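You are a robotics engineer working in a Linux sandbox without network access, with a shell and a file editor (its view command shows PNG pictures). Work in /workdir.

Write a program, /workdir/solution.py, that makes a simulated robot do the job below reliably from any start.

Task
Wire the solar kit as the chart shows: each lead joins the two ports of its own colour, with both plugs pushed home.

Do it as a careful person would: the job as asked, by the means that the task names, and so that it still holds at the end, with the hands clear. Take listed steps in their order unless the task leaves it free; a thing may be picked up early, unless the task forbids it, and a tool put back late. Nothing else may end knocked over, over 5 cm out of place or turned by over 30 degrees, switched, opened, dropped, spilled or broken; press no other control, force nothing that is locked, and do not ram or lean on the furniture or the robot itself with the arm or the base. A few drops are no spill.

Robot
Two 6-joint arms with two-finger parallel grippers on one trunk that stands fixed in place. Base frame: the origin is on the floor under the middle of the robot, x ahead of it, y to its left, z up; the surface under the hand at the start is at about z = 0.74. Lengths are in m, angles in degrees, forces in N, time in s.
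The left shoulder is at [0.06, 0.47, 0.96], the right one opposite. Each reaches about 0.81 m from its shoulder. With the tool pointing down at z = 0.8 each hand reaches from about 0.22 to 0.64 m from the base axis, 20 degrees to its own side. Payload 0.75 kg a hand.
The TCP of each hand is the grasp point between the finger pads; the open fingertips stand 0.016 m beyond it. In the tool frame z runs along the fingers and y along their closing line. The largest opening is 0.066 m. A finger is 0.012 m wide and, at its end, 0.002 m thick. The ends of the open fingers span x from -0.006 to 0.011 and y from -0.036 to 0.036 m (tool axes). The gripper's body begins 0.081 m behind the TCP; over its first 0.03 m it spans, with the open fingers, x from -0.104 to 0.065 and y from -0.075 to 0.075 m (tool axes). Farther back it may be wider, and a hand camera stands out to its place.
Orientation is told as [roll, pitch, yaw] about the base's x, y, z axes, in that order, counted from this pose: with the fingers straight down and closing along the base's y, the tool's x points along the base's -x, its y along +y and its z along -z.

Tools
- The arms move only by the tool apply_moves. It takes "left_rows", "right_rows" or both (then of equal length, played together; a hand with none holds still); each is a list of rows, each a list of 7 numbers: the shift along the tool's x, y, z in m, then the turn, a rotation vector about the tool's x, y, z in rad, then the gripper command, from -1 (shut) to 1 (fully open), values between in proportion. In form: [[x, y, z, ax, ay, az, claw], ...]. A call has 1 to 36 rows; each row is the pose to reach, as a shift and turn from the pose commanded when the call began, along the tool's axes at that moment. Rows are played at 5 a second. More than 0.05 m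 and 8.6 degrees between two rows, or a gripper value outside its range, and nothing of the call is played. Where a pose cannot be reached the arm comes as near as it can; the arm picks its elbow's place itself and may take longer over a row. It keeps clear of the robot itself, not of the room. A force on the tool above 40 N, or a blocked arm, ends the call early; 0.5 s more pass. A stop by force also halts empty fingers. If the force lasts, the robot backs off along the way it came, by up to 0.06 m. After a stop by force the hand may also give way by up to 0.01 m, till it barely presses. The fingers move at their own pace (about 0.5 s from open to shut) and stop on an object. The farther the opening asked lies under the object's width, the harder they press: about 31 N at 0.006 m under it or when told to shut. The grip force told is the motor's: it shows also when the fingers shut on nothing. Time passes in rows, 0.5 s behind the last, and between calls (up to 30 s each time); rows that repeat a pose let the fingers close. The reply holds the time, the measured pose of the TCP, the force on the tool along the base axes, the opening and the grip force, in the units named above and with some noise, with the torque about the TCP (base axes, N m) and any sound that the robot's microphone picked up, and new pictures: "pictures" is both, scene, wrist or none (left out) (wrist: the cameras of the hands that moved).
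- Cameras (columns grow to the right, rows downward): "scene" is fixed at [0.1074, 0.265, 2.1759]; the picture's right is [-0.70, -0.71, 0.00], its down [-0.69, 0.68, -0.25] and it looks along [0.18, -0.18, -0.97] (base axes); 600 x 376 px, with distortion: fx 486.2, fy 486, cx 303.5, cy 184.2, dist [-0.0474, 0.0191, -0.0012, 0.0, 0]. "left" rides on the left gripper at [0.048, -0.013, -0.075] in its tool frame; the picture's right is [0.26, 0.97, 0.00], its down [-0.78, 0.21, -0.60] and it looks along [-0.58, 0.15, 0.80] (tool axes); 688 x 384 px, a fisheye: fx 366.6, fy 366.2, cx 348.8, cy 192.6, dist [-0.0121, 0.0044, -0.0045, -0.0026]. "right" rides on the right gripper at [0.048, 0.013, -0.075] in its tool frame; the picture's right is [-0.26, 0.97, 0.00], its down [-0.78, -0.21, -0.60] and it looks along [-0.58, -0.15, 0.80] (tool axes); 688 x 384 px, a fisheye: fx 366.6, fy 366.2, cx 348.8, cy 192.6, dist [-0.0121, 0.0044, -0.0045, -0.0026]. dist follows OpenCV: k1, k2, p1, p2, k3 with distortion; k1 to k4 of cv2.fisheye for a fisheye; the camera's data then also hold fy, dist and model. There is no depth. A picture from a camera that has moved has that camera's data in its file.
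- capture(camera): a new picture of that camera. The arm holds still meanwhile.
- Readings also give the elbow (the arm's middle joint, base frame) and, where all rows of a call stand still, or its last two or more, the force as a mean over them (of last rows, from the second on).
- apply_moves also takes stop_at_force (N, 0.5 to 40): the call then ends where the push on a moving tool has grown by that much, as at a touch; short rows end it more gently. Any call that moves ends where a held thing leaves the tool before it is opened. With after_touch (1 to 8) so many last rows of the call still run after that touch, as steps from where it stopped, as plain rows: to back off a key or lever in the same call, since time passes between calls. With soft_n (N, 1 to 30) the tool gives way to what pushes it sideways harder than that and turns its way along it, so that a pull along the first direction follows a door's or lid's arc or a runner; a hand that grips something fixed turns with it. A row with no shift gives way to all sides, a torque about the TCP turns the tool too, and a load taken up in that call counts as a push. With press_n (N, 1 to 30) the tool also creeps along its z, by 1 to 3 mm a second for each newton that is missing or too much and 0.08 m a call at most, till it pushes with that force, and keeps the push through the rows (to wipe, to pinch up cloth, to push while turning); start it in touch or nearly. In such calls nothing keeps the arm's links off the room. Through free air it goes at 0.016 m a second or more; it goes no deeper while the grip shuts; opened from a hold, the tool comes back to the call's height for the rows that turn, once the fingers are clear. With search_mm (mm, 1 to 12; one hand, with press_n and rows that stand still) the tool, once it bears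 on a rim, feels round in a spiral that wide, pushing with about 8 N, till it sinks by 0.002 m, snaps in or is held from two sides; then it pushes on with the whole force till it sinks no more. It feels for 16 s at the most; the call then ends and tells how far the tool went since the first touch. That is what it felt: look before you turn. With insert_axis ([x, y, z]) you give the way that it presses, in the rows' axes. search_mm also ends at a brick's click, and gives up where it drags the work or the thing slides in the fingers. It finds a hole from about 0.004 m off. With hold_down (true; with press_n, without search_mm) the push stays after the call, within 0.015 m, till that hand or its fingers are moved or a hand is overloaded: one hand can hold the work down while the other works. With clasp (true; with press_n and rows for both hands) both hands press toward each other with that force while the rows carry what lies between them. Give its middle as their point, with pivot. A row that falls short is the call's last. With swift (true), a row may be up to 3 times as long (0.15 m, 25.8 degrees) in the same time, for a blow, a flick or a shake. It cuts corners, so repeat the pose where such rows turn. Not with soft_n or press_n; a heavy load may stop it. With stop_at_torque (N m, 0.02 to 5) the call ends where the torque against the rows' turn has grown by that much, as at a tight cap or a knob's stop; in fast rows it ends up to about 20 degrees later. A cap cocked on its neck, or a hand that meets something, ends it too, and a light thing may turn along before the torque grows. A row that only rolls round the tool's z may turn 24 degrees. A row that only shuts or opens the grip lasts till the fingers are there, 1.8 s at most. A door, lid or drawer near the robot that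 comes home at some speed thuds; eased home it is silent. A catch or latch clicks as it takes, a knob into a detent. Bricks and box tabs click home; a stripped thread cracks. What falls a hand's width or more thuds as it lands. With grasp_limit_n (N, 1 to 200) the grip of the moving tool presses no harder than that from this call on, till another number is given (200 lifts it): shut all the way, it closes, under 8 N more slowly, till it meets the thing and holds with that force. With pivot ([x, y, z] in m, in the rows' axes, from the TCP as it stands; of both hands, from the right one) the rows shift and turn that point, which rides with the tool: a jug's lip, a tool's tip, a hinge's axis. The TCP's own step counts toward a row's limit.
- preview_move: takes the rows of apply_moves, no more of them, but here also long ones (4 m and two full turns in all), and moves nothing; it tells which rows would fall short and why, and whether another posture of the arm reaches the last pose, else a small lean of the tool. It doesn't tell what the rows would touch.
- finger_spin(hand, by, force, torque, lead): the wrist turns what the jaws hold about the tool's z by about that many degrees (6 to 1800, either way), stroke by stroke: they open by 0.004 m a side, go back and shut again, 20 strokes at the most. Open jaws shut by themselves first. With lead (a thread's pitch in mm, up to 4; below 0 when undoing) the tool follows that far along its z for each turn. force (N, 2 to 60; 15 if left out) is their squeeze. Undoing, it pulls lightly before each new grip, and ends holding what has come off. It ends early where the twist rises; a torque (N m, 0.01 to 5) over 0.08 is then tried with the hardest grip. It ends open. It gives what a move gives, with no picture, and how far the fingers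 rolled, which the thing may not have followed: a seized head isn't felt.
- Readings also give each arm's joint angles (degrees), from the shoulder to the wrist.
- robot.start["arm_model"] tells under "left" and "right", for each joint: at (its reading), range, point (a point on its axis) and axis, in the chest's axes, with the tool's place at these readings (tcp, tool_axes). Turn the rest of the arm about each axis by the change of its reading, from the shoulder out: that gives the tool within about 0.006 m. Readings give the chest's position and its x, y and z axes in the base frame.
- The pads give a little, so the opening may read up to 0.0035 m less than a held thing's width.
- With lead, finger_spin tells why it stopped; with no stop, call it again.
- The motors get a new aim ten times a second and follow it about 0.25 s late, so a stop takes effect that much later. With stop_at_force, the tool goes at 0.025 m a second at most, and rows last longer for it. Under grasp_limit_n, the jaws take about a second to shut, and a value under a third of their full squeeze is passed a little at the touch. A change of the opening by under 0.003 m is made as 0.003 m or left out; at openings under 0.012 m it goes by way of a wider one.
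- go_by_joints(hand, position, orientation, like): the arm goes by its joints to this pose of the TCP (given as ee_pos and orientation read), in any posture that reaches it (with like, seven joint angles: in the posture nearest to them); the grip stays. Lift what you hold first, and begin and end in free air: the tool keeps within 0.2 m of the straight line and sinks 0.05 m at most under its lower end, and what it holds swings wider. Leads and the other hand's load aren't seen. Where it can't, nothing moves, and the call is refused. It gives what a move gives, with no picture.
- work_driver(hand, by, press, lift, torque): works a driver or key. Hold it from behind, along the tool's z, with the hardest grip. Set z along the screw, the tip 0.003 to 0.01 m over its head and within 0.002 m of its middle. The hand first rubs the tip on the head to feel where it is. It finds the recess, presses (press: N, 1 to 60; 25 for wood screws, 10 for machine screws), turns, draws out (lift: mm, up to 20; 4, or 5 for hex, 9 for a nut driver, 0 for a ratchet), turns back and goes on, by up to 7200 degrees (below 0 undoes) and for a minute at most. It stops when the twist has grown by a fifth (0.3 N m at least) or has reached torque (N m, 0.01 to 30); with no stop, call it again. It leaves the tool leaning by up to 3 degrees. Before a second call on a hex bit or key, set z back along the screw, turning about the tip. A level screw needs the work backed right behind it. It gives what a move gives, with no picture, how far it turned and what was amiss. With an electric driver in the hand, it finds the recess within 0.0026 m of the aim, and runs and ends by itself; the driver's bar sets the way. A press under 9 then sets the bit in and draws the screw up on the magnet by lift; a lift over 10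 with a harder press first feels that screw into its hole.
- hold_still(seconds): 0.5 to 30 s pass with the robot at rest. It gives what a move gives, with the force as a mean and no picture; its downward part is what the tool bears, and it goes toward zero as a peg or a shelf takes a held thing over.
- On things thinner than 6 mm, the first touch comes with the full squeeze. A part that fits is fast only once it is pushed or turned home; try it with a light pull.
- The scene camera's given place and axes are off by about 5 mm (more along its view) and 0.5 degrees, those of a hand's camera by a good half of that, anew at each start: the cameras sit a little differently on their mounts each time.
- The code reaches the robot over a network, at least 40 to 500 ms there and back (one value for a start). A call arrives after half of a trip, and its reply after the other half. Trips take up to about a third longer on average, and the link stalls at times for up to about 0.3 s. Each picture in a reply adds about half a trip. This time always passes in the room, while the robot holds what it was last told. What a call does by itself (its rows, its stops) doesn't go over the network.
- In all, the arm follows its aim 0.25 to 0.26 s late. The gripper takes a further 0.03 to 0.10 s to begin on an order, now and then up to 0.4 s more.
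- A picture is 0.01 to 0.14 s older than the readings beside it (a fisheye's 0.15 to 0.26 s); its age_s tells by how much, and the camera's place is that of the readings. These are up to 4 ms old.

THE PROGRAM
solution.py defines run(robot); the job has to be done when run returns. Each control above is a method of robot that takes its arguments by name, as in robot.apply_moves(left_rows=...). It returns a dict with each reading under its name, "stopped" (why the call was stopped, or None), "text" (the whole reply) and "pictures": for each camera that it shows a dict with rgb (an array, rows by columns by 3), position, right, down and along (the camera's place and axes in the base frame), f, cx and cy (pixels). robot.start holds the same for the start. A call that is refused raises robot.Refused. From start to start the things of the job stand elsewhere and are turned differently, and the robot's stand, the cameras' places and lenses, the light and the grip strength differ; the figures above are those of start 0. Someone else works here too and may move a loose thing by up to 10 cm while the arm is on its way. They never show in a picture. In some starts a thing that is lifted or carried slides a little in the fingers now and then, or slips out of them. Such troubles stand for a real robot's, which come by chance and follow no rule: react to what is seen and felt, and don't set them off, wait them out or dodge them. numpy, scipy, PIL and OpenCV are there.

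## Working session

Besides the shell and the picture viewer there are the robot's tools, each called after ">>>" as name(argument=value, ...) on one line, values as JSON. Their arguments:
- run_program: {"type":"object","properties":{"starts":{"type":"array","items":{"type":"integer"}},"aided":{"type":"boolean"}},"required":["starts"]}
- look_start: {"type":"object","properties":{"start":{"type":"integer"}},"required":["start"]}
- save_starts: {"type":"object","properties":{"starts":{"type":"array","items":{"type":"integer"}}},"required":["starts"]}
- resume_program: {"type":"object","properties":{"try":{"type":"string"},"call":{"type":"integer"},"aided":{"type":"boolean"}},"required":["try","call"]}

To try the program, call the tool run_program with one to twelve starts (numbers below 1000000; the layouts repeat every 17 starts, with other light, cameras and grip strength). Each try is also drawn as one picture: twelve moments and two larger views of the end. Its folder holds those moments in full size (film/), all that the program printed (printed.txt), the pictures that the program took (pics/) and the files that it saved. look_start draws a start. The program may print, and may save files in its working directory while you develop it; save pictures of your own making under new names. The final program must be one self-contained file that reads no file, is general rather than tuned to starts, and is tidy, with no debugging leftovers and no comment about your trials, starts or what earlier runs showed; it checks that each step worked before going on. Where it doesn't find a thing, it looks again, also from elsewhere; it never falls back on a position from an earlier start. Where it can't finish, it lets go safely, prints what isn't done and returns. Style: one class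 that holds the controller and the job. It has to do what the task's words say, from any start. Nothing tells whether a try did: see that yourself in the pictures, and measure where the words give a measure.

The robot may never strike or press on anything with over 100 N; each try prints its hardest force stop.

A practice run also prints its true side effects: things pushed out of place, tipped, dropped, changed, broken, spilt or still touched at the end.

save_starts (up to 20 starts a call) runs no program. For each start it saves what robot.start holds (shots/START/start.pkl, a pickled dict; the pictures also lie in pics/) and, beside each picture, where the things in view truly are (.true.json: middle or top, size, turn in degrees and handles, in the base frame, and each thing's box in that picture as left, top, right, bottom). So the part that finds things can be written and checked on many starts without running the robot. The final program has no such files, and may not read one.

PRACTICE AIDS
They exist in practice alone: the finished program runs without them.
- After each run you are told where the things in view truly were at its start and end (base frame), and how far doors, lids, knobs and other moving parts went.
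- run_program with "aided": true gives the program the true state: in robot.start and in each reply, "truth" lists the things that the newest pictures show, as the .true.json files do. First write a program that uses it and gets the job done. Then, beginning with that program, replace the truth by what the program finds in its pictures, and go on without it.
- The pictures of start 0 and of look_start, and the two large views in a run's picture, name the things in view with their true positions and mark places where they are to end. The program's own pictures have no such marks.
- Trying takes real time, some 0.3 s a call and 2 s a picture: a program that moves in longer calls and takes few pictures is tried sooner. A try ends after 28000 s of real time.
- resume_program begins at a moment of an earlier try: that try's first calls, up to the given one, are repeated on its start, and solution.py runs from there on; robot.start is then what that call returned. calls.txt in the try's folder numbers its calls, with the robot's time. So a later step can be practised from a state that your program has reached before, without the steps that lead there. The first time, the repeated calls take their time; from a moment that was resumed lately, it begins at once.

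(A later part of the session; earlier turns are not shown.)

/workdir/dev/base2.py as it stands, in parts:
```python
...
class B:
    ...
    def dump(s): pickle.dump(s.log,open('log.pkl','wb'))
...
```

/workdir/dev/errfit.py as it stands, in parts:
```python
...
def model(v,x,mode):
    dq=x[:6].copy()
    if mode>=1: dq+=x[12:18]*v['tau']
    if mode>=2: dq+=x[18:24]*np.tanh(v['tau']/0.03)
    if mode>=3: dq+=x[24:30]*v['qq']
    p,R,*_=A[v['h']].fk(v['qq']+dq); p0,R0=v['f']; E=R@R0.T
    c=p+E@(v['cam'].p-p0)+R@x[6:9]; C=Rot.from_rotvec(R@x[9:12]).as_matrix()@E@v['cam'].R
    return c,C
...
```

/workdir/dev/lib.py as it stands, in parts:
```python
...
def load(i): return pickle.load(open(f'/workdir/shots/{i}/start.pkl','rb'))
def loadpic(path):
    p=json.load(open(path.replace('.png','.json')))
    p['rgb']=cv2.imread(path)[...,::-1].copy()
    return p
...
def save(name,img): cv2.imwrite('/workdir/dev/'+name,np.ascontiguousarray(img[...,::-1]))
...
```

View /workdir/dev/o.png

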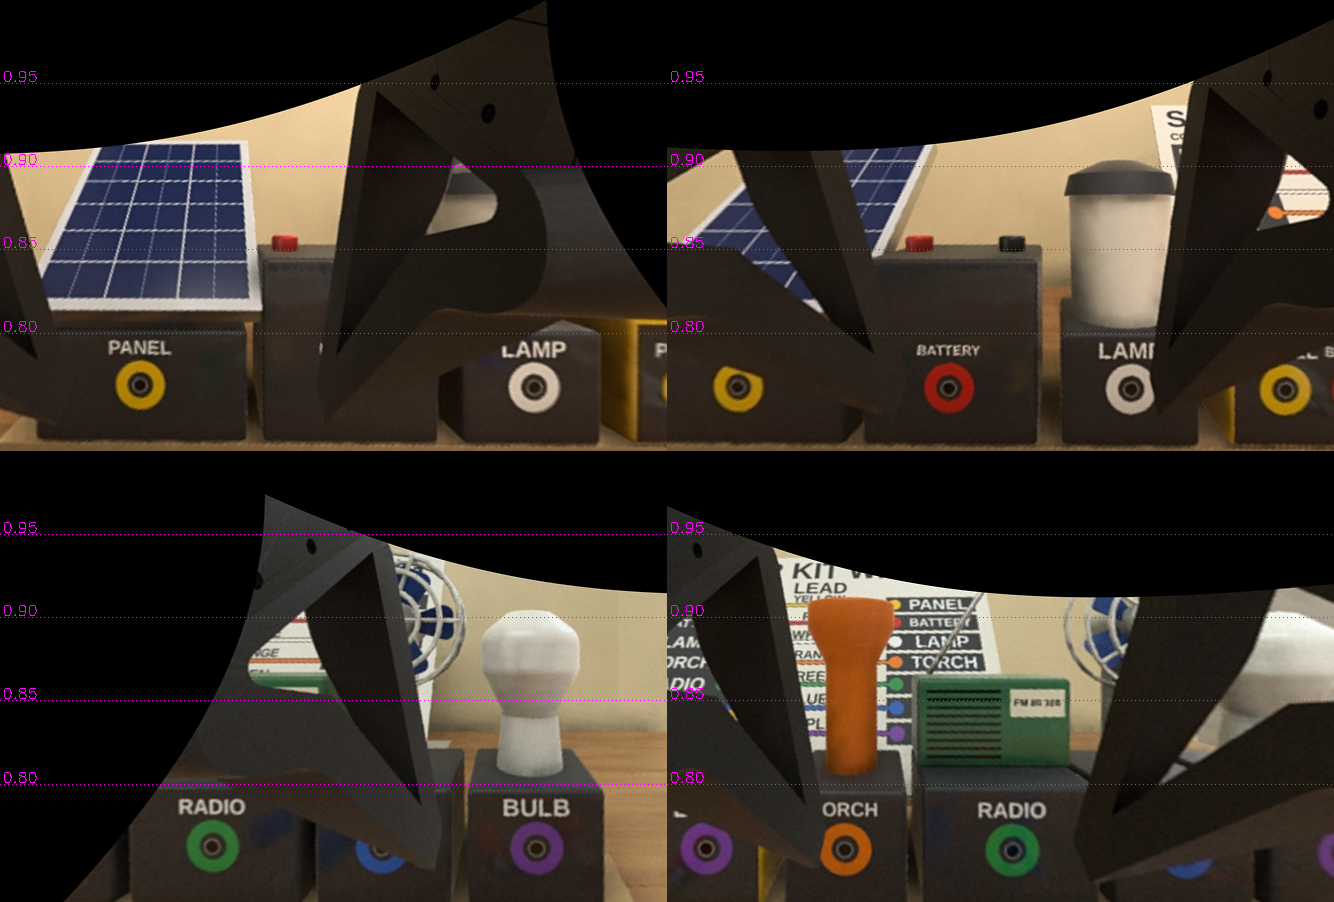

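View /workdir/dev/o2.png

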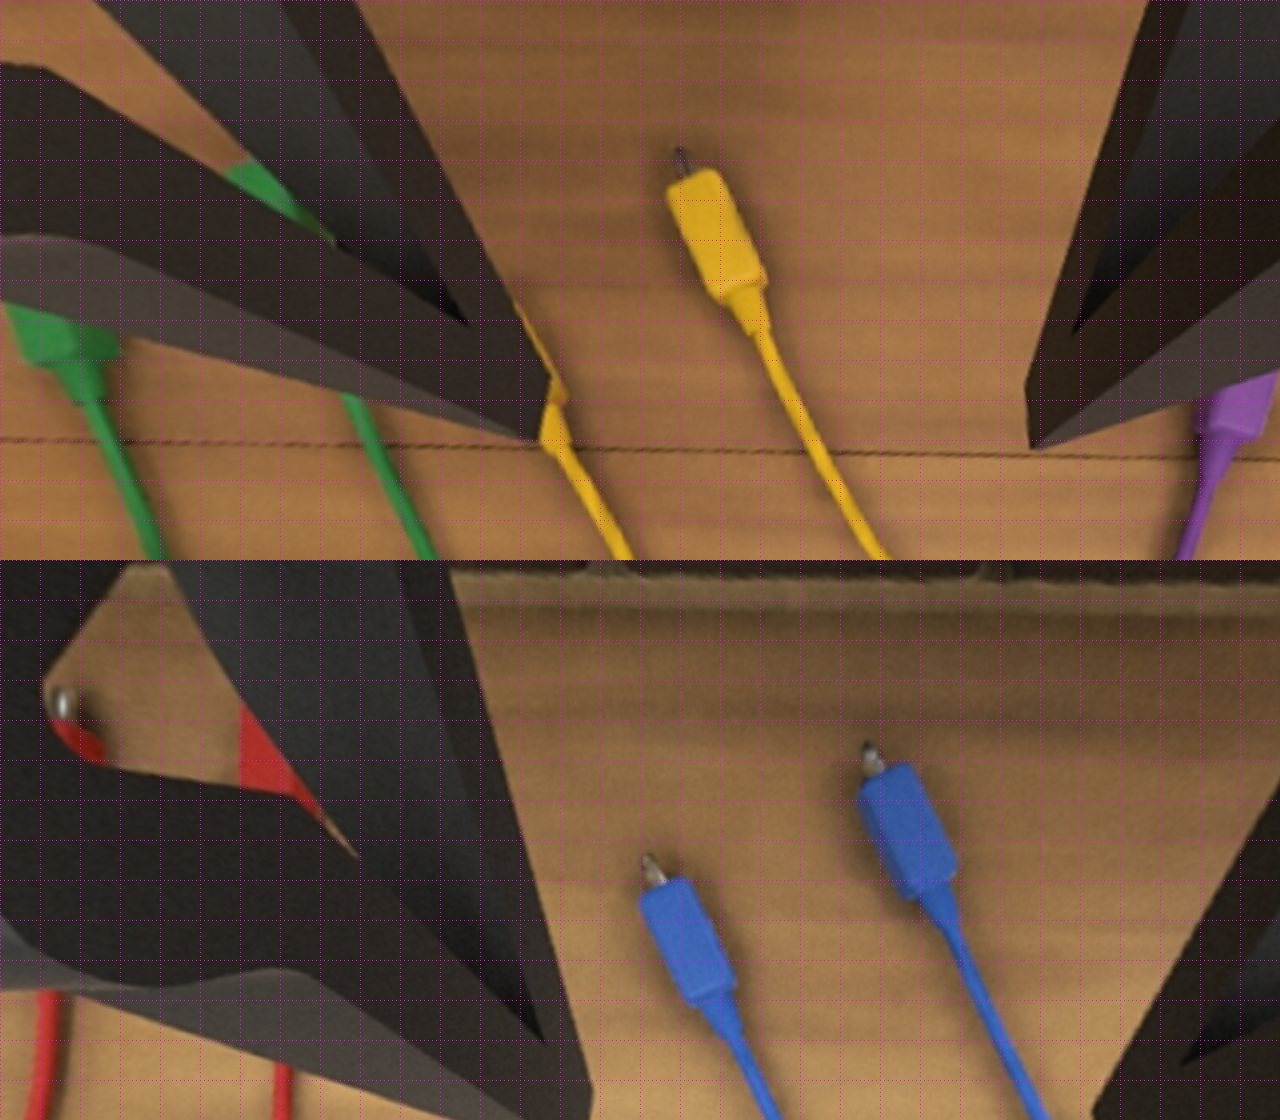

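```bash
mkdir -p /workdir/src && cd /workdir/src && cat > a_head.py <<'E'
"""Wire the solar kit: each lead joins the two ports of its own colour.

The hand cameras and the joints are calibrated on the ports' rings. Each plug is then found
on the table, gripped by its sides, measured in the fingers, pushed home and looked at again.
"""
from types import SimpleNamespace as Record

import cv2
import numpy as np
from scipy import ndimage
from scipy.optimize import least_squares
from scipy.spatial.transform import Rotation

HANDS = ("left", "right")
SIDE = {"left": 1, "right": -1}
JOINTS = [0, 1, 3, 4, 5, 6]
FINGERS_DOWN = np.diag([-1.0, 1.0, -1.0, 1.0])
FULL_OPENING = 0.066

# The kit's parts (m). A plug's frame lies in the middle of its body, with x toward the pin.
TABLE = 0.74
PORT_HEIGHT = 0.044
RING_RADIUS = 0.0127
BODY_LENGTH, BODY_WIDTH = 0.030, 0.014
PIN_LENGTH, SLEEVE_LENGTH = 0.008, 0.012
COLOURS = {
    "yellow": (175, 132, 14), "red": (146, 33, 20), "white": (185, 175, 160),
    "orange": (178, 84, 18), "green": (45, 106, 48), "blue": (43, 68, 124),
    "purple": (97, 52, 110),
}


# ---------------------------------------------------------------- geometry

def frame(position=(0, 0, 0), turn=(0, 0, 0)):
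    """Pose from a position and a rotation vector."""
    pose = np.eye(4)
    pose[:3, :3] = cv2.Rodrigues(np.array(turn, float))[0]
    pose[:3, 3] = position
    return pose


def turned(roll=0.0, pitch=0.0, yaw=0.0, at=(0, 0, 0)):
    """Pose from angles in degrees about the fixed x, y and z axes."""
    return frame(at, Rotation.from_euler("xyz", [roll, pitch, yaw], degrees=True).as_rotvec())


def inverse(pose):
    back = np.eye(4)
    back[:3, :3] = pose[:3, :3].T
    back[:3, 3] = -pose[:3, :3].T @ pose[:3, 3]
    return back


def carried(pose, points):
    return np.asarray(points) @ pose[:3, :3].T + pose[:3, 3]


def gap(goal, pose):
    """Shift and rotation vector, in the base's axes, that take pose to goal."""
    turn = Rotation.from_matrix(goal[:3, :3] @ pose[:3, :3].T).as_rotvec()
    return np.r_[goal[:3, 3] - pose[:3, 3], turn]


def nudged(pose, step):
    """The pose after a shift, or a shift and a turn, in the base's axes."""
    moved = pose.copy()
    moved[:3, 3] += step[:3]
    if len(step) > 3:
        moved[:3, :3] = frame(turn=step[3:])[:3, :3] @ pose[:3, :3]
    return moved


def unit(vectors):
    return vectors / np.linalg.norm(vectors, axis=-1, keepdims=True)


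def heading(pose):
    return np.degrees(np.arctan2(pose[1, 0], pose[0, 0]))


def hand_pose(position, lean, yaw=0.0, roll=0.0):
    """Tool pose with the fingers leaning forward from straight down by lean degrees."""
    return turned(roll, 0, yaw, position) @ turned(pitch=-lean) @ FINGERS_DOWN


# ---------------------------------------------------------------- arms

def read_arm(model, chest):
    tool = np.eye(4)
    tool[:3, :3] = Rotation.from_matrix(np.array(model["tool_axes"]).T).as_matrix()
    tool[:3, 3] = np.add(model["tcp"], chest)
    return Record(at=np.radians(model["at"])[JOINTS], range=np.radians(model["range"])[JOINTS],
                  points=np.array(model["point"])[JOINTS] + chest,
                  axes=unit(np.array(model["axis"])[JOINTS]), tool=tool)


def links(arm, angles):
    """How each link has moved from the model's posture; angles may be a stack of postures."""
    change = np.asarray(angles) - arm.at
    moved, chain = np.eye(4), []
    for index, (axis, point) in enumerate(zip(arm.axes, arm.points)):
        cross = np.cross(np.eye(3), axis)
        angle = change[..., index, None, None]
        joint = np.tile(np.eye(4), change.shape[:-1] + (1, 1))
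        joint[..., :3, :3] += np.sin(angle) * cross + (1 - np.cos(angle)) * (cross @ cross)
        joint[..., :3, 3] = point - joint[..., :3, :3] @ point
        moved = moved @ joint
        chain.append(moved)
    return chain


def tool_at(arm, angles):
    return links(arm, angles)[-1] @ arm.tool


def solve_joints(arm, goal, seed):
    """Joint angles for a tool pose, with the wrist bent its usual way; None out of reach."""
    angles = np.array(seed, float)
    for _ in range(40):
        chain = np.array(links(arm, angles))
        tool = chain[-1] @ arm.tool
        error = gap(goal, tool)
        if np.linalg.norm(error) < 2e-5:
            if angles[4] < 0:
                angles[3:] = angles[3] + np.pi, -angles[4], angles[5] + np.pi
            return (angles + np.pi) % (2 * np.pi) - np.pi
        axes = np.einsum("nij,nj->ni", chain[:, :3, :3], arm.axes)
        points = np.einsum("nij,nj->ni", chain[:, :3, :3], arm.points) + chain[:, :3, 3]
        jacobian = np.vstack([np.cross(axes, tool[:3, 3] - points).T, axes.T])
        step = jacobian.T @ np.linalg.solve(jacobian @ jacobian.T + 1e-5 * np.eye(6), error)
        angles += step / max(1.0, np.abs(step).max() / 0.4)
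        angles[2] = max(angles[2], np.radians(15))
    return None


def joint_margin(arm, angles):
    """Degrees left to the nearest joint stop, stretched elbow or straight wrist."""
    if angles is None:
        return -np.inf
    stops = np.minimum(angles - arm.range[:, 0], arm.range[:, 1] - angles).min()
    return np.degrees(min(stops, angles[2] - np.radians(25), angles[4] - np.radians(5)))


# ---------------------------------------------------------------- pictures

def project(view, points):
    """Pixels of base-frame points in a hand camera's fisheye picture."""
    local = (np.asarray(points) - view.pose[:3, 3]) @ view.pose[:3, :3]
    radius = np.hypot(local[..., 0], local[..., 1]) + 1e-12
    angle = np.minimum(np.arctan2(radius, local[..., 2]), 1.3)
    bent = angle * np.polyval(view.lens, angle ** 2)
    return local[..., :2] * (bent / radius)[..., None] * view.focal + view.middle


def rays(view, pixels):
    """Base-frame directions of a hand camera's pixels."""
    flat = (np.asarray(pixels, float) - view.middle) / view.focal
    bent = np.linalg.norm(flat, axis=-1, keepdims=True) + 1e-12
    angle = bent
    for _ in range(6):
        angle = bent / np.polyval(view.lens, angle ** 2)
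    return np.concatenate([flat / bent * np.sin(angle), np.cos(angle)], -1) @ view.pose[:3, :3].T


def sample(image, pixels):
    """The image's values at these pixels; zero outside it."""
    grid = np.asarray(pixels, np.float32)
    flat = grid if grid.ndim == 3 else grid.reshape(1, -1, 2)
    values = cv2.remap(image, flat[..., 0], flat[..., 1], cv2.INTER_LINEAR)
    return values.reshape(grid.shape[:-1] + image.shape[2:])


def chroma(rgb):
    """Colour with the brightness taken out."""
    rgb = np.asarray(rgb, np.float32) + 4
    return rgb / rgb.sum(-1, keepdims=True)


def fit_circle(points):
    terms = np.c_[2 * points, np.ones(len(points))]
    *middle, rest = np.linalg.lstsq(terms, (points ** 2).sum(1), rcond=None)[0]
    radius = np.sqrt(rest + np.dot(middle, middle))
    return np.array(middle), radius, np.abs(np.linalg.norm(points - middle, axis=1) - radius)


def find_rings(view, face):
    """Whole port rings in a picture. The ports lie in the yz plane of the pose face."""
    axes, eye = face[:3, :3], view.pose[:3, 3]
    light = cv2.GaussianBlur(view.rgb.max(2), (0, 0), 0.7)
    angles = np.linspace(0, 2 * np.pi, 48, endpoint=False)
    spokes = np.c_[np.cos(angles), np.sin(angles)]
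    scale = np.linspace(0.72, 1.3, 40)

    def toward(flat):
        return np.concatenate([np.ones(flat.shape[:-1] + (1,)), flat], -1) @ axes.T

    rings = []
    for level in np.geomspace(45, 190, 10):
        outlines, tree = cv2.findContours((light > level).astype(np.uint8), cv2.RETR_CCOMP,
                                          cv2.CHAIN_APPROX_NONE)
        for outline, (_, _, hole, parent) in zip(outlines, tree[0] if outlines else []):
            if parent >= 0 or hole < 0 or not 40 < len(outline) < 500:
                continue
            ahead = rays(view, outline[:, 0]) @ axes
            if ahead[:, 0].min() < 0.45:
                continue
            middle, radius, error = fit_circle(ahead[:, 1:] / ahead[:, :1])
            if error.mean() > 0.06 * radius or any(
                    np.linalg.norm(middle - ring.flat) < radius for ring in rings):
                continue
            for _ in range(2):
                flat = middle + radius * scale[None, :, None] * spokes[:, None]
                colours = sample(view.rgb, project(view, eye + toward(flat)))
                colour = np.median(colours[:, :4], (0, 1))
                profile = colours[..., colour.argmax()]
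                half = (profile[:, :4].mean(1) + profile[:, -12:].min(1)) / 2
                edge = [np.interp(-h, np.maximum.accumulate(-p), scale)
                        for h, p in zip(half, profile)]
                middle, radius, error = fit_circle(middle + radius * np.c_[edge] * spokes)
            hub = sample(light, project(view, eye + toward(middle + 0.4 * radius * spokes)))
            if error.max() < 0.07 * radius and np.median(hub) < 0.75 * colour.max():
                rings.append(Record(flat=middle, rgb=colour, ray=unit(toward(middle)),
                                    place=eye + toward(middle) * RING_RADIUS / radius))
    return rings
E
cat > b_robot.py <<'E'


class SolarKitWiring:
    """Controller for both arms, and the job."""

    def __init__(self, robot):
        self.robot = robot
        self.reading = robot.start
        chest = np.array(robot.start["chest position"])
        self.arm = {hand: read_arm(robot.start["arm_model"][hand], chest) for hand in HANDS}
        self.errors = {hand: np.zeros(12) for hand in HANDS}
        self.aim = {hand: self.read_pose(hand) for hand in HANDS}
        self.goal = dict(self.aim)
        self.lag = {hand: np.zeros(6) for hand in HANDS}
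        self.opening = {hand: FULL_OPENING for hand in HANDS}
        self.face = np.eye(4)
        self.ports = []
        self.sightings = []

    # ------------------------------------------------------------ where the hands are

    def joints(self, hand):
        return np.radians(self.reading[hand + "_joint angles"])[JOINTS]

    def read_pose(self, hand):
        angles, place = self.reading[hand + "_orientation"], self.reading[hand + "_ee_pos"]
        return turned(*angles, at=place) @ FINGERS_DOWN

    def correction(self, hand, angles, errors=None):
        """The motion from a hand's pose as the motors read it to its true pose."""
        offsets = (self.errors[hand] if errors is None else errors)[:6]
        arm = self.arm[hand]
        return links(arm, angles + offsets)[-1] @ np.linalg.inv(links(arm, angles)[-1])

    def pose(self, hand):
        return self.correction(hand, self.joints(hand)) @ self.read_pose(hand)

    def posture(self, hand, pose):
        """True joint angles for a true tool pose, or None."""
        return solve_joints(self.arm[hand], pose, np.radians([35, 25, 105, 0, 45, 30]))

    def margin(self, hand, pose):
        angles = self.posture(hand, pose)
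        read = None if angles is None else angles - self.errors[hand][:6]
        return joint_margin(self.arm[hand], read)

    # ------------------------------------------------------------ moving

    def path(self, hand, goals, pace):
        """Commands along straight lines through the goals, turning by the wrist's own joints."""
        arm, offsets = self.arm[hand], self.errors[hand][:6]
        pose = self.aim[hand]
        angles = solve_joints(arm, pose, self.joints(hand))
        angles = self.joints(hand) if angles is None else angles
        commands = []
        for goal in goals:
            end = self.posture(hand, goal)
            if end is None:
                raise Trouble(f"the {hand} hand cannot reach {np.round(goal[:3, 3], 3)}")
            end = end - offsets
            target = nudged(inverse(self.correction(hand, end)) @ goal, self.lag[hand])
            step = gap(target, pose)
            count = int(1 + max(np.linalg.norm(step[:3]) / pace, np.abs(end - angles).max() / 0.14,
                                np.linalg.norm(step[3:]) / 0.09))
            first, last = gap(pose, tool_at(arm, angles)), gap(target, tool_at(arm, end))
            for share in np.arange(1, count + 1) / count:
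                between = nudged(tool_at(arm, angles + share * (end - angles)),
                                 first + share * (last - first))
                between[:3, 3] = pose[:3, 3] + share * step[:3]
                commands.append(between)
            pose, angles = target, end
        return commands

    def play(self, commands, **options):
        """One call of apply_moves. Tells whether all of its rows were played."""
        rows = {}
        for hand, poses in commands.items():
            claw = float(np.clip(2 * self.opening[hand] / FULL_OPENING - 1, -1, 1))
            steps = [gap(inverse(self.aim[hand]) @ pose, np.eye(4)) for pose in poses]
            rows[hand + "_rows"] = [step.tolist() + [claw] for step in steps]
        self.reading = self.robot.apply_moves(**rows, **options)
        text = self.reading["text"]
        whole = not self.reading["stopped"] and "out of reach" not in text
        for hand, poses in commands.items():
            self.aim[hand] = poses[-1] if whole else self.read_pose(hand)
        return whole

    def move(self, goals, pace=0.035, rest=0, **options):
        """Take the hands through their lists of true poses. Tells whether they got through."""
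        commands = {hand: self.path(hand, poses, pace) or [self.aim[hand]]
                    for hand, poses in goals.items()}
        count = max(map(len, commands.values())) + rest
        for hand, poses in commands.items():
            poses += poses[-1:] * (count - len(poses))
            self.goal[hand] = goals[hand][-1] if goals[hand] else self.goal[hand]
        for first in range(0, count, 36):
            if not self.play({hand: poses[first:first + 36] for hand, poses in commands.items()},
                             **options):
                return False
        return True

    def settle(self, hand):
        """Learn how far the arm rests from its goal, so that the next move makes up for it."""
        miss = gap(self.goal[hand], self.pose(hand))
        self.lag[hand] = np.clip(self.lag[hand] + miss, -MOST_LAG, MOST_LAG)
        return miss

    def set_fingers(self, hand, opening):
        self.opening[hand] = opening
        self.move({hand: []}, rest=2)

    # ------------------------------------------------------------ looking and calibrating

    def look(self, hand):
        """A new picture of a hand's camera; whole rings in it refine the calibration."""
        self.reading = {**self.reading, **self.robot.capture(camera=hand)}
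        return self.take_in(hand, self.reading["pictures"][hand])

    def take_in(self, hand, picture):
        read = np.eye(4)
        axes = np.array([picture["right"], picture["down"], picture["along"]]).T
        read[:3, :3], read[:3, 3] = Rotation.from_matrix(axes).as_matrix(), picture["position"]
        view = Record(hand=hand, rgb=np.asarray(picture["rgb"], np.float32), read=read,
                      joints=self.joints(hand), lens=np.r_[np.flip(picture["dist"]), 1.0],
                      focal=np.array([picture["f"], picture["fy"]]),
                      middle=np.array([picture["cx"], picture["cy"]]))
        view.pose = self.camera(hand, view.joints, read, self.errors[hand])
        if self.note_rings(view):
            self.calibrate()
            view.pose = self.camera(hand, view.joints, read, self.errors[hand])
        return view

    def camera(self, hand, angles, read, errors):
        return self.correction(hand, angles, errors) @ read @ frame(errors[6:9], errors[9:])

    def note_rings(self, view):
        """Match the rings in a picture with the ports, adding ports not seen before."""
        count = len(self.sightings)
        for ring in find_rings(view, self.face):
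            depth, along, height = carried(inverse(self.face), ring.place)
            known = len(self.sightings) > 20
            if abs(ring.place[2] - TABLE - PORT_HEIGHT) > 0.035 or ring.place[0] > 0.7 or (
                    known and np.hypot(depth, height) > 0.025):
                continue
            colour = min(COLOURS, key=lambda name: np.linalg.norm(
                chroma(COLOURS[name]) - chroma(ring.rgb)))
            same = [port for port in self.ports
                    if port.colour == colour and abs(port.along - along) < 0.06]
            if not same:
                same = [Record(colour=colour, along=along, index=len(self.ports), seen=0)]
                self.ports += same
            same[0].seen += 1
            self.sightings.append(Record(
                hand=view.hand, joints=view.joints, read=view.read, port=same[0].index,
                colour=colour, rgb=ring.rgb, ray=ring.ray @ view.pose[:3, :3],
                range=np.linalg.norm(ring.place - view.pose[:3, 3])))
        return len(self.sightings) > count

    def calibrate(self):
        """Fit joint offsets, camera mounts and the row of ports to all sightings of rings."""
        spread = np.r_[np.radians([1.5, 1, 1, 2, 3, 3]), [0.003] * 3, np.radians([0.35] * 3)]
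        stacks = {}
        for hand in HANDS:
            seen = [vars(s) for s in self.sightings if s.hand == hand]
            if seen:
                stacks[hand] = Record(**{key: np.array([s[key] for s in seen]) for key in seen[0]})

        def unpack(values):
            errors = dict(zip(HANDS, values[:24].reshape(2, 12)))
            return errors, frame((values[24], 0, values[25]), (0, 0, values[26])), values[27:]

        def misfit(values):
            errors, face, along = unpack(values)
            parts = [(values[25:26] - TABLE - PORT_HEIGHT) / 0.0005, values[26:27] / 0.2]
            parts += [errors[hand] / spread for hand in HANDS]
            for hand, seen in stacks.items():
                eyes = self.camera(hand, seen.joints, seen.read, errors[hand])
                offset = face[:3, 3] + np.outer(along[seen.port], face[:3, 1]) - eyes[:, :3, 3]
                local = np.einsum("nij,ni->nj", eyes[:, :3, :3], offset)
                parts += [(unit(local) - seen.ray).ravel() / 0.002,
                          (np.linalg.norm(local, axis=1) / seen.range - 1) / 0.03]
            return np.concatenate(parts)

        start = np.r_[self.errors["left"], self.errors["right"], self.face[0, 3] or 0.55,
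                      TABLE + PORT_HEIGHT, np.radians(heading(self.face)),
                      [port.along for port in self.ports]]
        fit = least_squares(misfit, start, loss="soft_l1", f_scale=2.0, x_scale=0.01, max_nfev=12)
        self.errors, self.face, along = unpack(fit.x)
        for port, place in zip(self.ports, along):
            port.along = place
        self.fit = fit
E
cat >> a_head.py <<'E'


class Trouble(Exception):
    """A step did not work."""


MOST_LAG = np.array([0.02, 0.02, 0.02, 0.05, 0.05, 0.05])
E
cat a_head.py b_robot.py > ../dev/sol.py; cd ../dev; cat > t_cal.py <<'E'
from sol import *
import pickle,time,sys
from lib import load
np.set_printoptions(linewidth=200,suppress=True,precision=2)
L=pickle.load(open('../runs/003_start3/log.pkl','rb'))
w=SolarKitWiring(Record(start=load(3)))
for i,(t,r,c) in enumerate(L):
    if 'left' not in r.get('pictures',{}) or 'out of reach' in r['text']: continue
    w.reading=r; t0=time.time(); n=len(w.sightings)
    for h in HANDS: w.take_in(h,r['pictures'][h])
    if i in (0,1,2,3,5,8,12,20,38) or i==len(L)-1:
        print(i,len(w.sightings),len(w.ports),'%.1fs'%(time.time()-t0),'rms %.2f'%np.sqrt(np.mean(w.fit.fun**2)),w.face[:3,3]*1000,'%.2f'%heading(w.face))
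        for h in HANDS: e=w.errors[h]; print('    ',np.degrees(e[:6]),e[6:9]*1000,np.degrees(e[9:]))
print([(p.colour,round(p.along*1000,1),p.seen) for p in sorted(w.ports,key=lambda p:-p.along)])
pickle.dump(w.errors,open('err3.pkl','wb'))
E
python3 t_cal.py
```

```text
0 8 8 0.6s rms 0.12 [542.89   0.   783.99] 0.37
     [ 0.1  -0.34 -0.3  -0.09 -1.22 -0.07] [-0.02  0.26 -0.27] [-0.02 -0.01 -0.  ]
     [-0.24  0.08  0.03  0.51 -0.14  1.05] [ 0.01 -0.08  0.15] [ 0.01 -0.    0.01]
1 12 11 0.6s rms 0.20 [539.87   0.   783.99] 0.29
     [ 0.52 -0.38 -0.15 -0.16 -1.28  0.27] [ 0.18  0.24 -1.01] [-0.02  0.01  0.  ]
     [-1.29 -0.39  0.19  0.38  0.95  0.65] [0.02 0.47 0.52] [ 0.04 -0.02 -0.01]
2 19 12 0.6s rms 0.22 [539.51   0.   783.99] -0.49
     [ 0.4  -0.35 -0.06 -0.29 -1.72 -0.35] [ 0.35  0.77 -1.06] [-0.06 -0.04 -0.02]
     [-1.57 -0.34  0.05  1.07  1.6   0.4 ] [-0.69  1.32  1.23] [ 0.04 -0.01  0.01]
3 26 12 0.6s rms 0.26 [536.9    0.   783.99] -0.64
     [ 0.74 -0.51  0.22 -0.66 -2.06  0.18] [ 0.66 -0.35 -3.36] [-0.05  0.09  0.06]
     [-1.11 -0.41 -0.34  1.03  2.57  1.14] [-0.76  0.6   2.02] [0.13 0.02 0.04]
5 39 14 0.6s rms 0.31 [532.66   0.   784.01] -0.91
     [ 1.26 -0.5   0.48 -0.59 -2.24  0.29] [ 1.77  0.64 -3.89] [-0.22  0.14  0.07]
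     [-1.05 -0.67  0.21  0.98  2.61  1.53] [-0.06 -0.22  0.35] [0.05 0.19 0.16]
8 51 14 0.5s rms 0.30 [533.63   0.   784.  ] -0.85
     [ 1.21 -0.5   0.48 -0.65 -2.27  0.33] [ 1.33  0.36 -3.89] [-0.24  0.15  0.08]
     [-1.05 -0.71  0.26  1.06  2.53  1.4 ] [-0.18  0.58  1.53] [0.05 0.15 0.13]
12 91 14 0.5s rms 0.30 [534.32   0.   783.99] -0.79
     [ 1.04 -0.45  0.36 -0.63 -2.21  0.19] [ 1.37 -0.31 -4.68] [-0.32  0.17  0.1 ]
     [-1.04 -0.51  0.05  1.02  2.59  1.4 ] [0.01 1.36 1.4 ] [0.14 0.19 0.15]
20 163 15 0.3s rms 0.32 [534.65   0.   783.79] -0.76
     [ 1.07 -0.43  0.37 -0.64 -2.23  0.27] [ 1.25 -0.08 -4.21] [-0.3   0.17  0.12]
     [-1.07 -0.43 -0.03  1.02  2.6   1.37] [-0.34  1.54  1.47] [0.16 0.2  0.18]
38 249 15 0.7s rms 0.38 [534.56   0.   783.7 ] -0.78
     [ 1.08 -0.39  0.36 -0.64 -2.24  0.23] [ 1.14  0.2  -4.12] [-0.28  0.17  0.1 ]
     [-1.08 -0.41 -0.02  1.01  2.59  1.4 ] [-0.39  1.71  1.35] [0.17 0.23 0.2 ]
[('yellow', np.float64(379.5), 22), ('red', np.float64(271.5), 22), ('white', np.float64(179.5), 21), ('yellow', np.float64(102.5), 23), ('orange', np.float64(67.0), 2), ('red', np.float64(66.5), 17), ('white', np.float64(30.5), 20), ('orange', np.float64(-5.5), 19), ('green', np.float64(-41.5), 17), ('blue', np.float64(-77.5), 18), ('purple', np.float64(-113.6), 14), ('orange', np.float64(-180.7), 17), ('green', np.float64(-260.9), 15), ('blue', np.float64(-343.0), 12), ('purple', np.float64(-417.4), 10)]
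```

```bash
cd /workdir/src && python3 - <<'E'
import re
s=open('a_head.py').read()
s=s.replace('''def fit_circle(points):''','''def colour_name(rgb):
    """The lead colour nearest in hue, or white where there is little hue."""
    hue, saturation, _ = cv2.cvtColor(np.float32([[rgb, *COLOURS.values()]]), cv2.COLOR_RGB2HSV)[0].T
    if saturation[0] < 0.33 and not 190 < hue[0] < 330:
        return "white"
    apart = np.abs((hue[1:] - hue[0] + 180) % 360 - 180) + 360 * (saturation[1:] < 0.33)
    return list(COLOURS)[apart.argmin()]


def fit_circle(points):''')
open('a_head.py','w').write(s)
s=open('b_robot.py').read()
s=s.replace('''            colour = min(COLOURS, key=lambda name: np.linalg.norm(
                chroma(COLOURS[name]) - chroma(ring.rgb)))
''','''            colour = colour_name(ring.rgb)
''')
open('b_robot.py','w').write(s)
E
cat > x_exp.py <<'E'

    def report(self, tag, hand):
        r=self.reading; m=gap(self.goal[hand],self.pose(hand))
        extra=[l for l in r['text'].split('\n') if not l.startswith(('left_','right_','t:','chest','left joints','right joints'))]
        print(tag,hand[0],'t',r['t'],'P',np.round(self.pose(hand)[:3,3]*1000,1),'miss',np.round(m[:3]*1000,1),np.round(np.degrees(m[3:]),1),'F',r[hand+'_force'],'op',r[hand+'_opening'],r[hand+'_gripper_force'],extra or '')

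    def survey_kit(self):
        stations=[(0.36,0.33,0.92,22,0,0),(0.42,0.40,0.87,20,-20,12),(0.43,0.30,0.84,30,25,-15),(0.42,0.24,0.88,36,-5,20),
                  (0.44,0.16,0.85,38,20,-10),(0.42,0.10,0.84,18,-20,0),(0.45,0.05,0.86,38,0,15)]
        order={'left':[0,1,2,3,4,5,6],'right':[0,6,5,4,3,2,1]}
        for k in range(7):
            goals={}
            for hand in HANDS:
                x,y,z,lean,yaw,roll=stations[order[hand][k]]; s=SIDE[hand]
                goals[hand]=[hand_pose((x,s*y,z),lean,s*yaw,s*roll)]
            self.move(goals,rest=2)
            for hand in HANDS:
                self.report('cal %.0f'%self.margin(hand,goals[hand][0]),hand); self.look(hand)
        print(len(self.sightings),self.face[:3,3],heading(self.face),[(p.colour,round(p.along*1000,1),p.seen) for p in sorted(self.ports,key=lambda p:-p.along)])
        for h in HANDS: e=self.errors[h]; print('    ',np.degrees(e[:6]),e[6:9]*1000,np.degrees(e[9:]))

    def port_pose(self, port):
        return self.face @ frame((0, port.along, 0))

    def trial(self, hand, centre, yaw, port, lean, off, mode):
        plug=turned(yaw=yaw,at=centre)@frame((0.002,0,0)); hold=hand_pose((-0.002,0,0.013),lean)
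        grasp=plug@hold
        self.opening[hand]=0.036
        self.move({hand:[nudged(self.goal[hand],(-0.02,0,0.04)),grasp@frame((0,0,-0.11)),grasp@frame((0,0,-0.05))]},rest=1); self.report('hover %.0f'%self.margin(hand,grasp),hand); self.settle(hand); self.look(hand)
        self.move({hand:[grasp@frame((0,0,-0.018))]},pace=0.015,rest=1); self.report('near',hand); self.settle(hand)
        self.move({hand:[grasp]},pace=0.008,rest=1); self.report('down',hand); self.look(hand)
        self.set_fingers(hand,0); self.report('shut',hand); self.look(hand)
        hold=inverse(plug)@self.pose(hand); hold[1,3]=0; print('hold',hold[:3,3])
        home=self.port_pose(port)@frame((-BODY_LENGTH/2,*off)); at=lambda d: home@frame((-d,0,0))@hand_pose(hold[:3,3],lean)
        self.move({hand:[nudged(grasp,(-0.01,0,0.10)),nudged(at(0.085),(0,0,0.04)),at(0.08),at(0.055)]},rest=1); self.report('standoff %.0f'%self.margin(hand,at(0)),hand); self.settle(hand); self.look(hand)
        for d in (0.032,0.014):
            self.move({hand:[at(d)]},pace=0.008,rest=1); self.report('d %.3f'%d,hand); self.settle(hand)
        self.look(hand)
        if mode=='rows':
            for d in (0.009,0.006,0.003,0,-0.003,-0.006,-0.009,-0.012,-0.015):
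                ok=self.move({hand:[at(d)]},pace=0.003,rest=2); self.report('push %.3f'%d,hand)
                if not ok: break
        else:
            self.goal[hand]=at(0)
            self.play({hand:[self.aim[hand]]*10},press_n=22,search_mm=4,insert_axis=(self.pose(hand)[:3,:3].T@self.face[:3,0]).tolist()); self.report('search',hand)
            self.aim[hand]=self.read_pose(hand)
        self.look(hand)
        self.set_fingers(hand,0.03); self.report('open',hand); self.look(hand)
        self.move({hand:[nudged(at(0.03),(0,0,0.035))]},rest=2); self.report('back',hand); self.look(hand)
        print([ (t['name'],t['centre'],t['yaw'],t['tilt']) for t in self.reading.get('truth',[]) if t['name']==port.colour+' plug'], 'home', home[:3,3])


def run(robot):
    np.set_printoptions(linewidth=200,suppress=True,precision=4)
    w=SolarKitWiring(robot)
    w.survey_kit()
    w.move({'right':[hand_pose((0.36,-0.42,0.92),20)],'left':[hand_pose((0.40,0.1,0.88),30)]})
    P=sorted([p for p in w.ports if p.colour=='white'],key=lambda p:-p.along)
    w.trial('left',(0.461,0.045,0.747),19,P[0],35,(0,0),'rows')
    w.trial('left',(0.479,-0.012,0.747),18,P[1],35,(0,0),'search')
    w.move({'left':[hand_pose((0.36,0.42,0.92),20)]})
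E
cat a_head.py b_robot.py x_exp.py > ../solution.py
```

```text
(no output)
```

>>> run_program(starts=[3], aided=true)

```text
start 3: the program ran to its end; ended at 109 s after 67 calls; force stops 2, the hardest at 40 N; side effects: none; picture: runs/005_start3/film.png
truly, at the start (base frame, m): yellow lead middle [0.313, 0.209, 0.744]; yellow plug middle [0.406, 0.295, 0.747], turned -60.0 degrees; yellow plug middle [0.437, 0.245, 0.747], turned -65.0 degrees; red lead middle [0.364, -0.097, 0.744]; red plug middle [0.485, -0.073, 0.747], turned -94.0 degrees; red plug middle [0.492, -0.128, 0.747], turned -91.0 degrees; white lead middle [0.351, -0.022, 0.744]; white plug middle [0.461, 0.045, 0.747], turned -71.0 degrees; white plug middle [0.479, -0.012, 0.747], turned -72.0 degrees; orange lead middle [0.345, -0.382, 0.744]; orange plug middle [0.473, -0.388, 0.747], turned -107.0 degrees; orange plug middle [0.455, -0.445, 0.747], turned -107.0 degrees; green lead middle [0.311, 0.336, 0.743]; green plug middle [0.417, 0.407, 0.747], turned -70.0 degrees; green plug middle [0.438, 0.351, 0.747], turned -70.0 degrees; blue lead middle [0.35, -0.31, 0.744]
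truly, at the end (base frame, m): yellow lead middle [0.313, 0.209, 0.744]; yellow plug middle [0.406, 0.295, 0.747], turned -60.0 degrees; yellow plug middle [0.437, 0.245, 0.747], turned -65.0 degrees; red lead middle [0.367, -0.062, 0.743]; red plug middle [0.479, -0.061, 0.748], turned -118.0 degrees; red plug middle [0.492, -0.127, 0.747], turned -97.0 degrees; white lead middle [0.387, 0.078, 0.754]; white plug middle [0.52, 0.185, 0.782], turned -89.0 degrees; white plug middle [0.482, -0.014, 0.747], turned -81.0 degrees; orange lead middle [0.345, -0.382, 0.744]; orange plug middle [0.473, -0.388, 0.747], turned -107.0 degrees; orange plug middle [0.455, -0.445, 0.747], turned -107.0 degrees; green lead middle [0.311, 0.336, 0.743]; green plug middle [0.417, 0.407, 0.747], turned -70.0 degrees; green plug middle [0.438, 0.351, 0.747], turned -70.0 degrees; blue lead middle [0.35, -0.31, 0.744]
hardest at 40 N']
back l t 73.5 P [491.6 182.4 823.7] miss [-1.5 -2.   8.1] [-0.5 -0.4 -0. ] F [9.6, -7.6, -7.1] op 0.0297 0.0 ['stops so far: 1, the hardest at 40 N']
[('white plug', [0.52, 0.185, 0.782], -89.0, 90), ('white plug', [0.482, -0.014, 0.747], -81.0, 90)] home [0.5229 0.18   0.7838]
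hover -8 l t 77.9 P [455.1 -17.9 802.7] miss [-3.4 -3.  -1.7] [-0.8  0.5 -0.2] F [-10.1, 16.6, 3.3] op 0.0358 0.0 ['stops so far: 1, the hardest at 40 N']
near l t 79.9 P [461.1 -17.3 790.2] miss [  8.1   2.1 -15.5] [0.2 0.5 0.4] F [2.8, -5.9, 2.1] op 0.0358 0.1 ['left hand out of reach, approached as far as the arm can: row 2 (row 2: joint 2 at its end (1 is at the shoulder); short by 0.006 m and 0.0 degrees)', 'stops so far: 1, the hardest at 40 N']
down l t 81.2 P [463.  -16.2 784.9] miss [ 16.    4.2 -24.9] [0.4 0.3 0.4] F [2.4, -3.5, 2.5] op 0.0358 0.0 ['left hand out of reach, approached as far as the arm can: row 2 (row 2: joint 2 at its end (1 is at the shoulder); short by 0.009 m and 0.0 degrees)', 'stops so far: 1, the hardest at 40 N']
shut l t 83.3 P [462.1 -15.6 781.5] miss [ 16.9   3.6 -21.5] [0.3 0.  0.5] F [4.8, -7.5, 0.6] op 0.0 26.0 ['stops so far: 1, the hardest at 40 N']
hold [-0.0192  0.      0.0343]
standoff 18 l t 87.6 P [453.9  38.6 797.8] miss [-7.5 -6.6 20.1] [-0.2 -0.9 -0.9] F [-6.9, 10.3, 3.1] op 0.0 26.2 ['stops so far: 1, the hardest at 40 N']
d 0.032 l t 90.2 P [466.7  29.4 816.4] miss [2.6 2.5 1.5] [ 0.3 -0.3  0.4] F [-3.6, 5.5, 2.1] op 0.0 26.3 ['stops so far: 1, the hardest at 40 N']
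d 0.014 l t 91.8 P [487.8  30.  819.4] miss [-0.5  1.7 -1.5] [0.2 0.2 0.2] F [-8.7, 13.8, 2.6] op 0.0 25.6 ['stops so far: 1, the hardest at 40 N']
search l t 98.8 P [524.4  27.6 817.3] miss [-23.    4.    0.6] [-1.  -1.6  0.8] F [6.4, -7.5, 0.9] op 0.0 1.2 ['the left tool went since the first touch: [0.0003, -0.0027, -0.0025]', 'stops so far: 2, the hardest at 40 N', 'stopped in row 10 (left hand): the force on the tool passed its limit at 40 N (the readings are from after the stop); the commanded pose is now the measured one']
open l t 102.1 P [524.   27.4 817.1] miss [-22.7   4.1   0.7] [-1.  -1.7  0.9] F [-2.8, 4.1, -0.7] op 0.03 0.1 ['stops so far: 2, the hardest at 40 N']
back l t 104.7 P [474.2  31.9 844.5] miss [-2.9 -0.1  8.4] [-0.9 -0.3 -0. ] F [9.0, -12.1, -5.0] op 0.03 0.0 ['stops so far: 2, the hardest at 40 N']
[('white plug', [0.52, 0.185, 0.782], -89.0, 90), ('white plug', [0.482, -0.014, 0.747], -81.0, 90)] home [0.5205 0.0313 0.7836]
```

```bash
cd /workdir; head -36 runs/005_start3/printed.txt | sed -e 's/op 0.0661 0.[01] //' -e 's/np.float64//g' | cut -c1-330; ls runs/005_start3/pics | grep png | tr '\n' ' '
```

```text
cal 35 l t 2.9 P [360.  329.2 919.8] miss [0.  0.8 0.2] [ 0.6 -0.3 -0.1] F [4.8, -3.9, 1.0] 
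cal 35 r t 2.9 P [ 359.4 -327.   919.3] miss [ 0.6 -3.   0.7] [-0.5 -0.6  0.5] F [8.5, 6.1, -0.9] ['taken']
cal 24 l t 7.5 P [415.1 398.4 867.3] miss [4.9 1.6 2.7] [ 0.6 -0.6 -0.4] F [-7.1, 1.8, 2.4] 
cal 25 r t 7.5 P [448.1 -51.7 863.4] miss [ 1.9  1.7 -3.4] [-0.5 -0.3  0.5] F [-8.4, -14.9, 1.5] ['taken']
cal 17 l t 13.2 P [429.  301.  841.3] miss [ 1.  -1.  -1.3] [ 0.4 -0.1 -0.4] F [-5.4, 3.2, 4.6] 
cal 37 r t 13.2 P [ 420.3 -100.6  830.1] miss [-0.3  0.6  9.9] [ 0.6 -0.3  0.2] F [10.4, 12.9, -4.5] ['taken']
cal 44 l t 18.3 P [418.6 239.9 881.2] miss [ 1.4  0.1 -1.2] [ 0.5  0.  -0.1] F [-4.1, 7.5, 0.6] 
cal 34 r t 18.3 P [ 440.3 -161.4  843.6] miss [-0.3  1.4  6.4] [ 0.3 -0.7  0.5] F [7.8, 9.4, -5.7] ['taken']
cal 39 l t 22.8 P [439.3 160.8 850.5] miss [ 0.7 -0.8 -0.5] [ 0.  -0.1 -0.3] F [-5.0, 6.5, 2.9] 
cal 40 r t 22.8 P [ 419.3 -236.2  875.2] miss [ 0.7 -3.8  4.8] [-0.1 -0.6 -0.3] F [7.3, 9.9, -6.7] ['taken']
cal 39 l t 27.6 P [417.8  99.9 841.4] miss [ 2.2  0.1 -1.4] [ 0.1 -0.2  0. ] F [-6.9, 6.8, 1.3] 
cal 13 r t 27.6 P [ 430.6 -297.7  836.9] miss [-0.6 -2.3  3.1] [-0.2 -0.8  0.2] F [7.9, 6.4, -6.3] ['taken']
cal 24 l t 33.1 P [449.2  50.4 861.5] miss [ 0.8 -0.4 -1.5] [ 0.2 -0.3 -0.2] F [-7.4, 12.1, 1.1] 
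cal 21 r t 33.1 P [ 420.  -396.1  864.9] miss [ 0.  -3.9  5.1] [-0.9 -0.7 -0.3] F [9.4, 4.4, -5.5] ['taken']
49 [0.5361 0.     0.7838] -0.7094738040875261 [('yellow', (379.6), 4), ('red', (271.4), 5), ('white', (179.6), 4), ('yellow', (102.5), 4), ('red', (66.4), 3), ('white', (30.4), 3), ('orange', (-5.8), 3), ('green', (-41.9), 2), ('blue', (-78.0), 4), ('purple', (-114.1), 3), ('orange', (-181.1), 2), ('green', (-261.3), 3), ('blue'
     [ 1.011  -0.2809  0.1905 -0.7097 -2.1405  0.2628] [ 1.0856  0.3345 -4.1315] [-0.2251  0.122   0.0681]
     [-1.1088 -0.4213  0.0331  0.8674  2.4304  1.3985] [-0.5656  1.6814  2.0232] [0.0408 0.1974 0.18  ]
hover 12 l t 39.0 P [433.4  38.  803.2] miss [ 0.5 -2.3 -2.2] [-0.3 -0.2 -0.4] F [-8.2, 11.9, 4.3] op 0.0361 0.1 
near l t 41.3 P [450.7  40.4 775. ] miss [ 0.5  1.2 -0.3] [ 0.1 -0.3  0.1] F [-7.7, 11.8, 4.9] op 0.0361 0.0 
down l t 43.0 P [460.   44.1 760. ] miss [ 1.   0.9 -0. ] [0.3 0.1 0. ] F [-8.5, 11.3, 4.9] op 0.0361 0.1 
shut l t 45.3 P [460.7  43.7 760. ] miss [0.3 1.3 0. ] [0.2 0.3 0.1] F [-6.2, 8.5, 4.8] op 0.0129 33.4 
hold [-0.0027  0.      0.013 ]
standoff 25 l t 49.5 P [466.1 180.6 796.6] miss [-0.9  0.1  0.2] [0.4 0.3 0.3] F [-6.2, 5.6, 4.1] op 0.0129 33.5 
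d 0.032 l t 51.9 P [486.  177.8 796.4] miss [2.2 2.7 0.4] [0.5 0.1 0.2] F [-7.5, 7.3, 3.2] op 0.0129 33.2 
d 0.014 l t 53.5 P [506.3 179.9 795.7] miss [-0.2  0.3  1.2] [-0.2  0.  -0. ] F [-8.1, 7.2, 2.8] op 0.0129 33.1 
push 0.009 l t 55.9 P [511.1 180.3 796.9] miss [ 0.  -0.1 -0.1] [-0.2  0.1  0.1] F [-7.2, 5.8, 3.0] op 0.0129 33.5 
push 0.006 l t 57.3 P [513.4 179.7 796.8] miss [ 0.7  0.4 -0. ] [-0.2  0.1  0.1] F [-9.0, 7.2, 4.0] op 0.0129 33.8 
push 0.003 l t 58.8 P [515.2 178.8 795.6] miss [2.  1.3 1.2] [-0.3 -0.1  0.2] F [-10.9, 7.3, 3.9] op 0.0129 33.1 
push 0.000 l t 60.3 P [516.1 178.5 794.9] miss [4.  1.5 1.9] [-0.4 -0.2  0.1] F [-12.7, 7.6, 3.5] op 0.0129 33.2 
push -0.003 l t 61.7 P [518.5 178.2 795.1] miss [4.6 1.8 1.7] [-0.4 -0.3 -0.1] F [-16.9, 11.3, 6.4] op 0.0129 33.3 
push -0.006 l t 63.2 P [520.8 178.3 795. ] miss [5.3 1.7 1.8] [-0.5 -0.4 -0.1] F [-17.0, 10.9, 6.4] op 0.0129 33.3 
push -0.009 l t 64.7 P [522.7 178.2 794.8] miss [6.4 1.7 2. ] [-0.7 -0.5  0. ] F [-21.1, 13.4, 8.1] op 0.0129 33.1 ['heard: snap']
push -0.012 l t 66.1 P [522.9 177.9 794.4] miss [9.2 2.  2.4] [-0.8 -0.8  0.1] F [-24.8, 15.0, 12.6] op 0.0129 33.0 
push -0.015 l t 67.4 P [522.8 178.2 794.5] miss [12.3  1.7  2.3] [-1.2 -1.   0.1] F [-3.7, 2.8, 2.7] op 0.0129 33.0 ['stops so far: 1, the hardest at 40 N', 'stopped in row 3 (left hand): the force on the tool passed its limit at 40 N (the readings are from after the stop); the commanded pose is now the measured one']
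open l t 71.1 P [522.4 178.1 794.7] miss [12.8  1.7  2.1] [-1.2 -1.1 -0.1] F [-1.6, 1.8, 0.1] op 0.0297 0.2 ['stops so far: 1, the hardest at 40 N']
back l t 73.5 P [491.6 182.4 823.7] miss [-1.5 -2.   8.1] [-0.5 -0.4 -0. ] F [9.6, -7.6, -7.1] op 0.0297 0.0 ['stops so far: 1, the hardest at 40 N']
000_left.png 000_right.png 000_scene.png 002_left.png 003_right.png 006_left.png 007_right.png 010_left.png 011_right.png 014_left.png 015_right.png 017_left.png 018_right.png 021_left.png 022_right.png 025_left.png 026_right.png 030_left.png 033_left.png 036_left.png 038_left.png 042_left.png 054_left.png 057_left.png 059_left.png 062_left.png 065_left.png 068_left.png 070_left.png 074_left.png 077_left.png 079_left.png 082_left.png 
```

```bash
cd /workdir/dev && python3 -c "
from lib import *
P='../runs/005_start3/pics/'
L=[loadpic(P+f'{n:03d}_left.png')['rgb'][::-1,::-1] for n in [30,33,36,38,42,54,57,59]]
save('o.png',grid(L,2))
"
```

```text
(no output)
```

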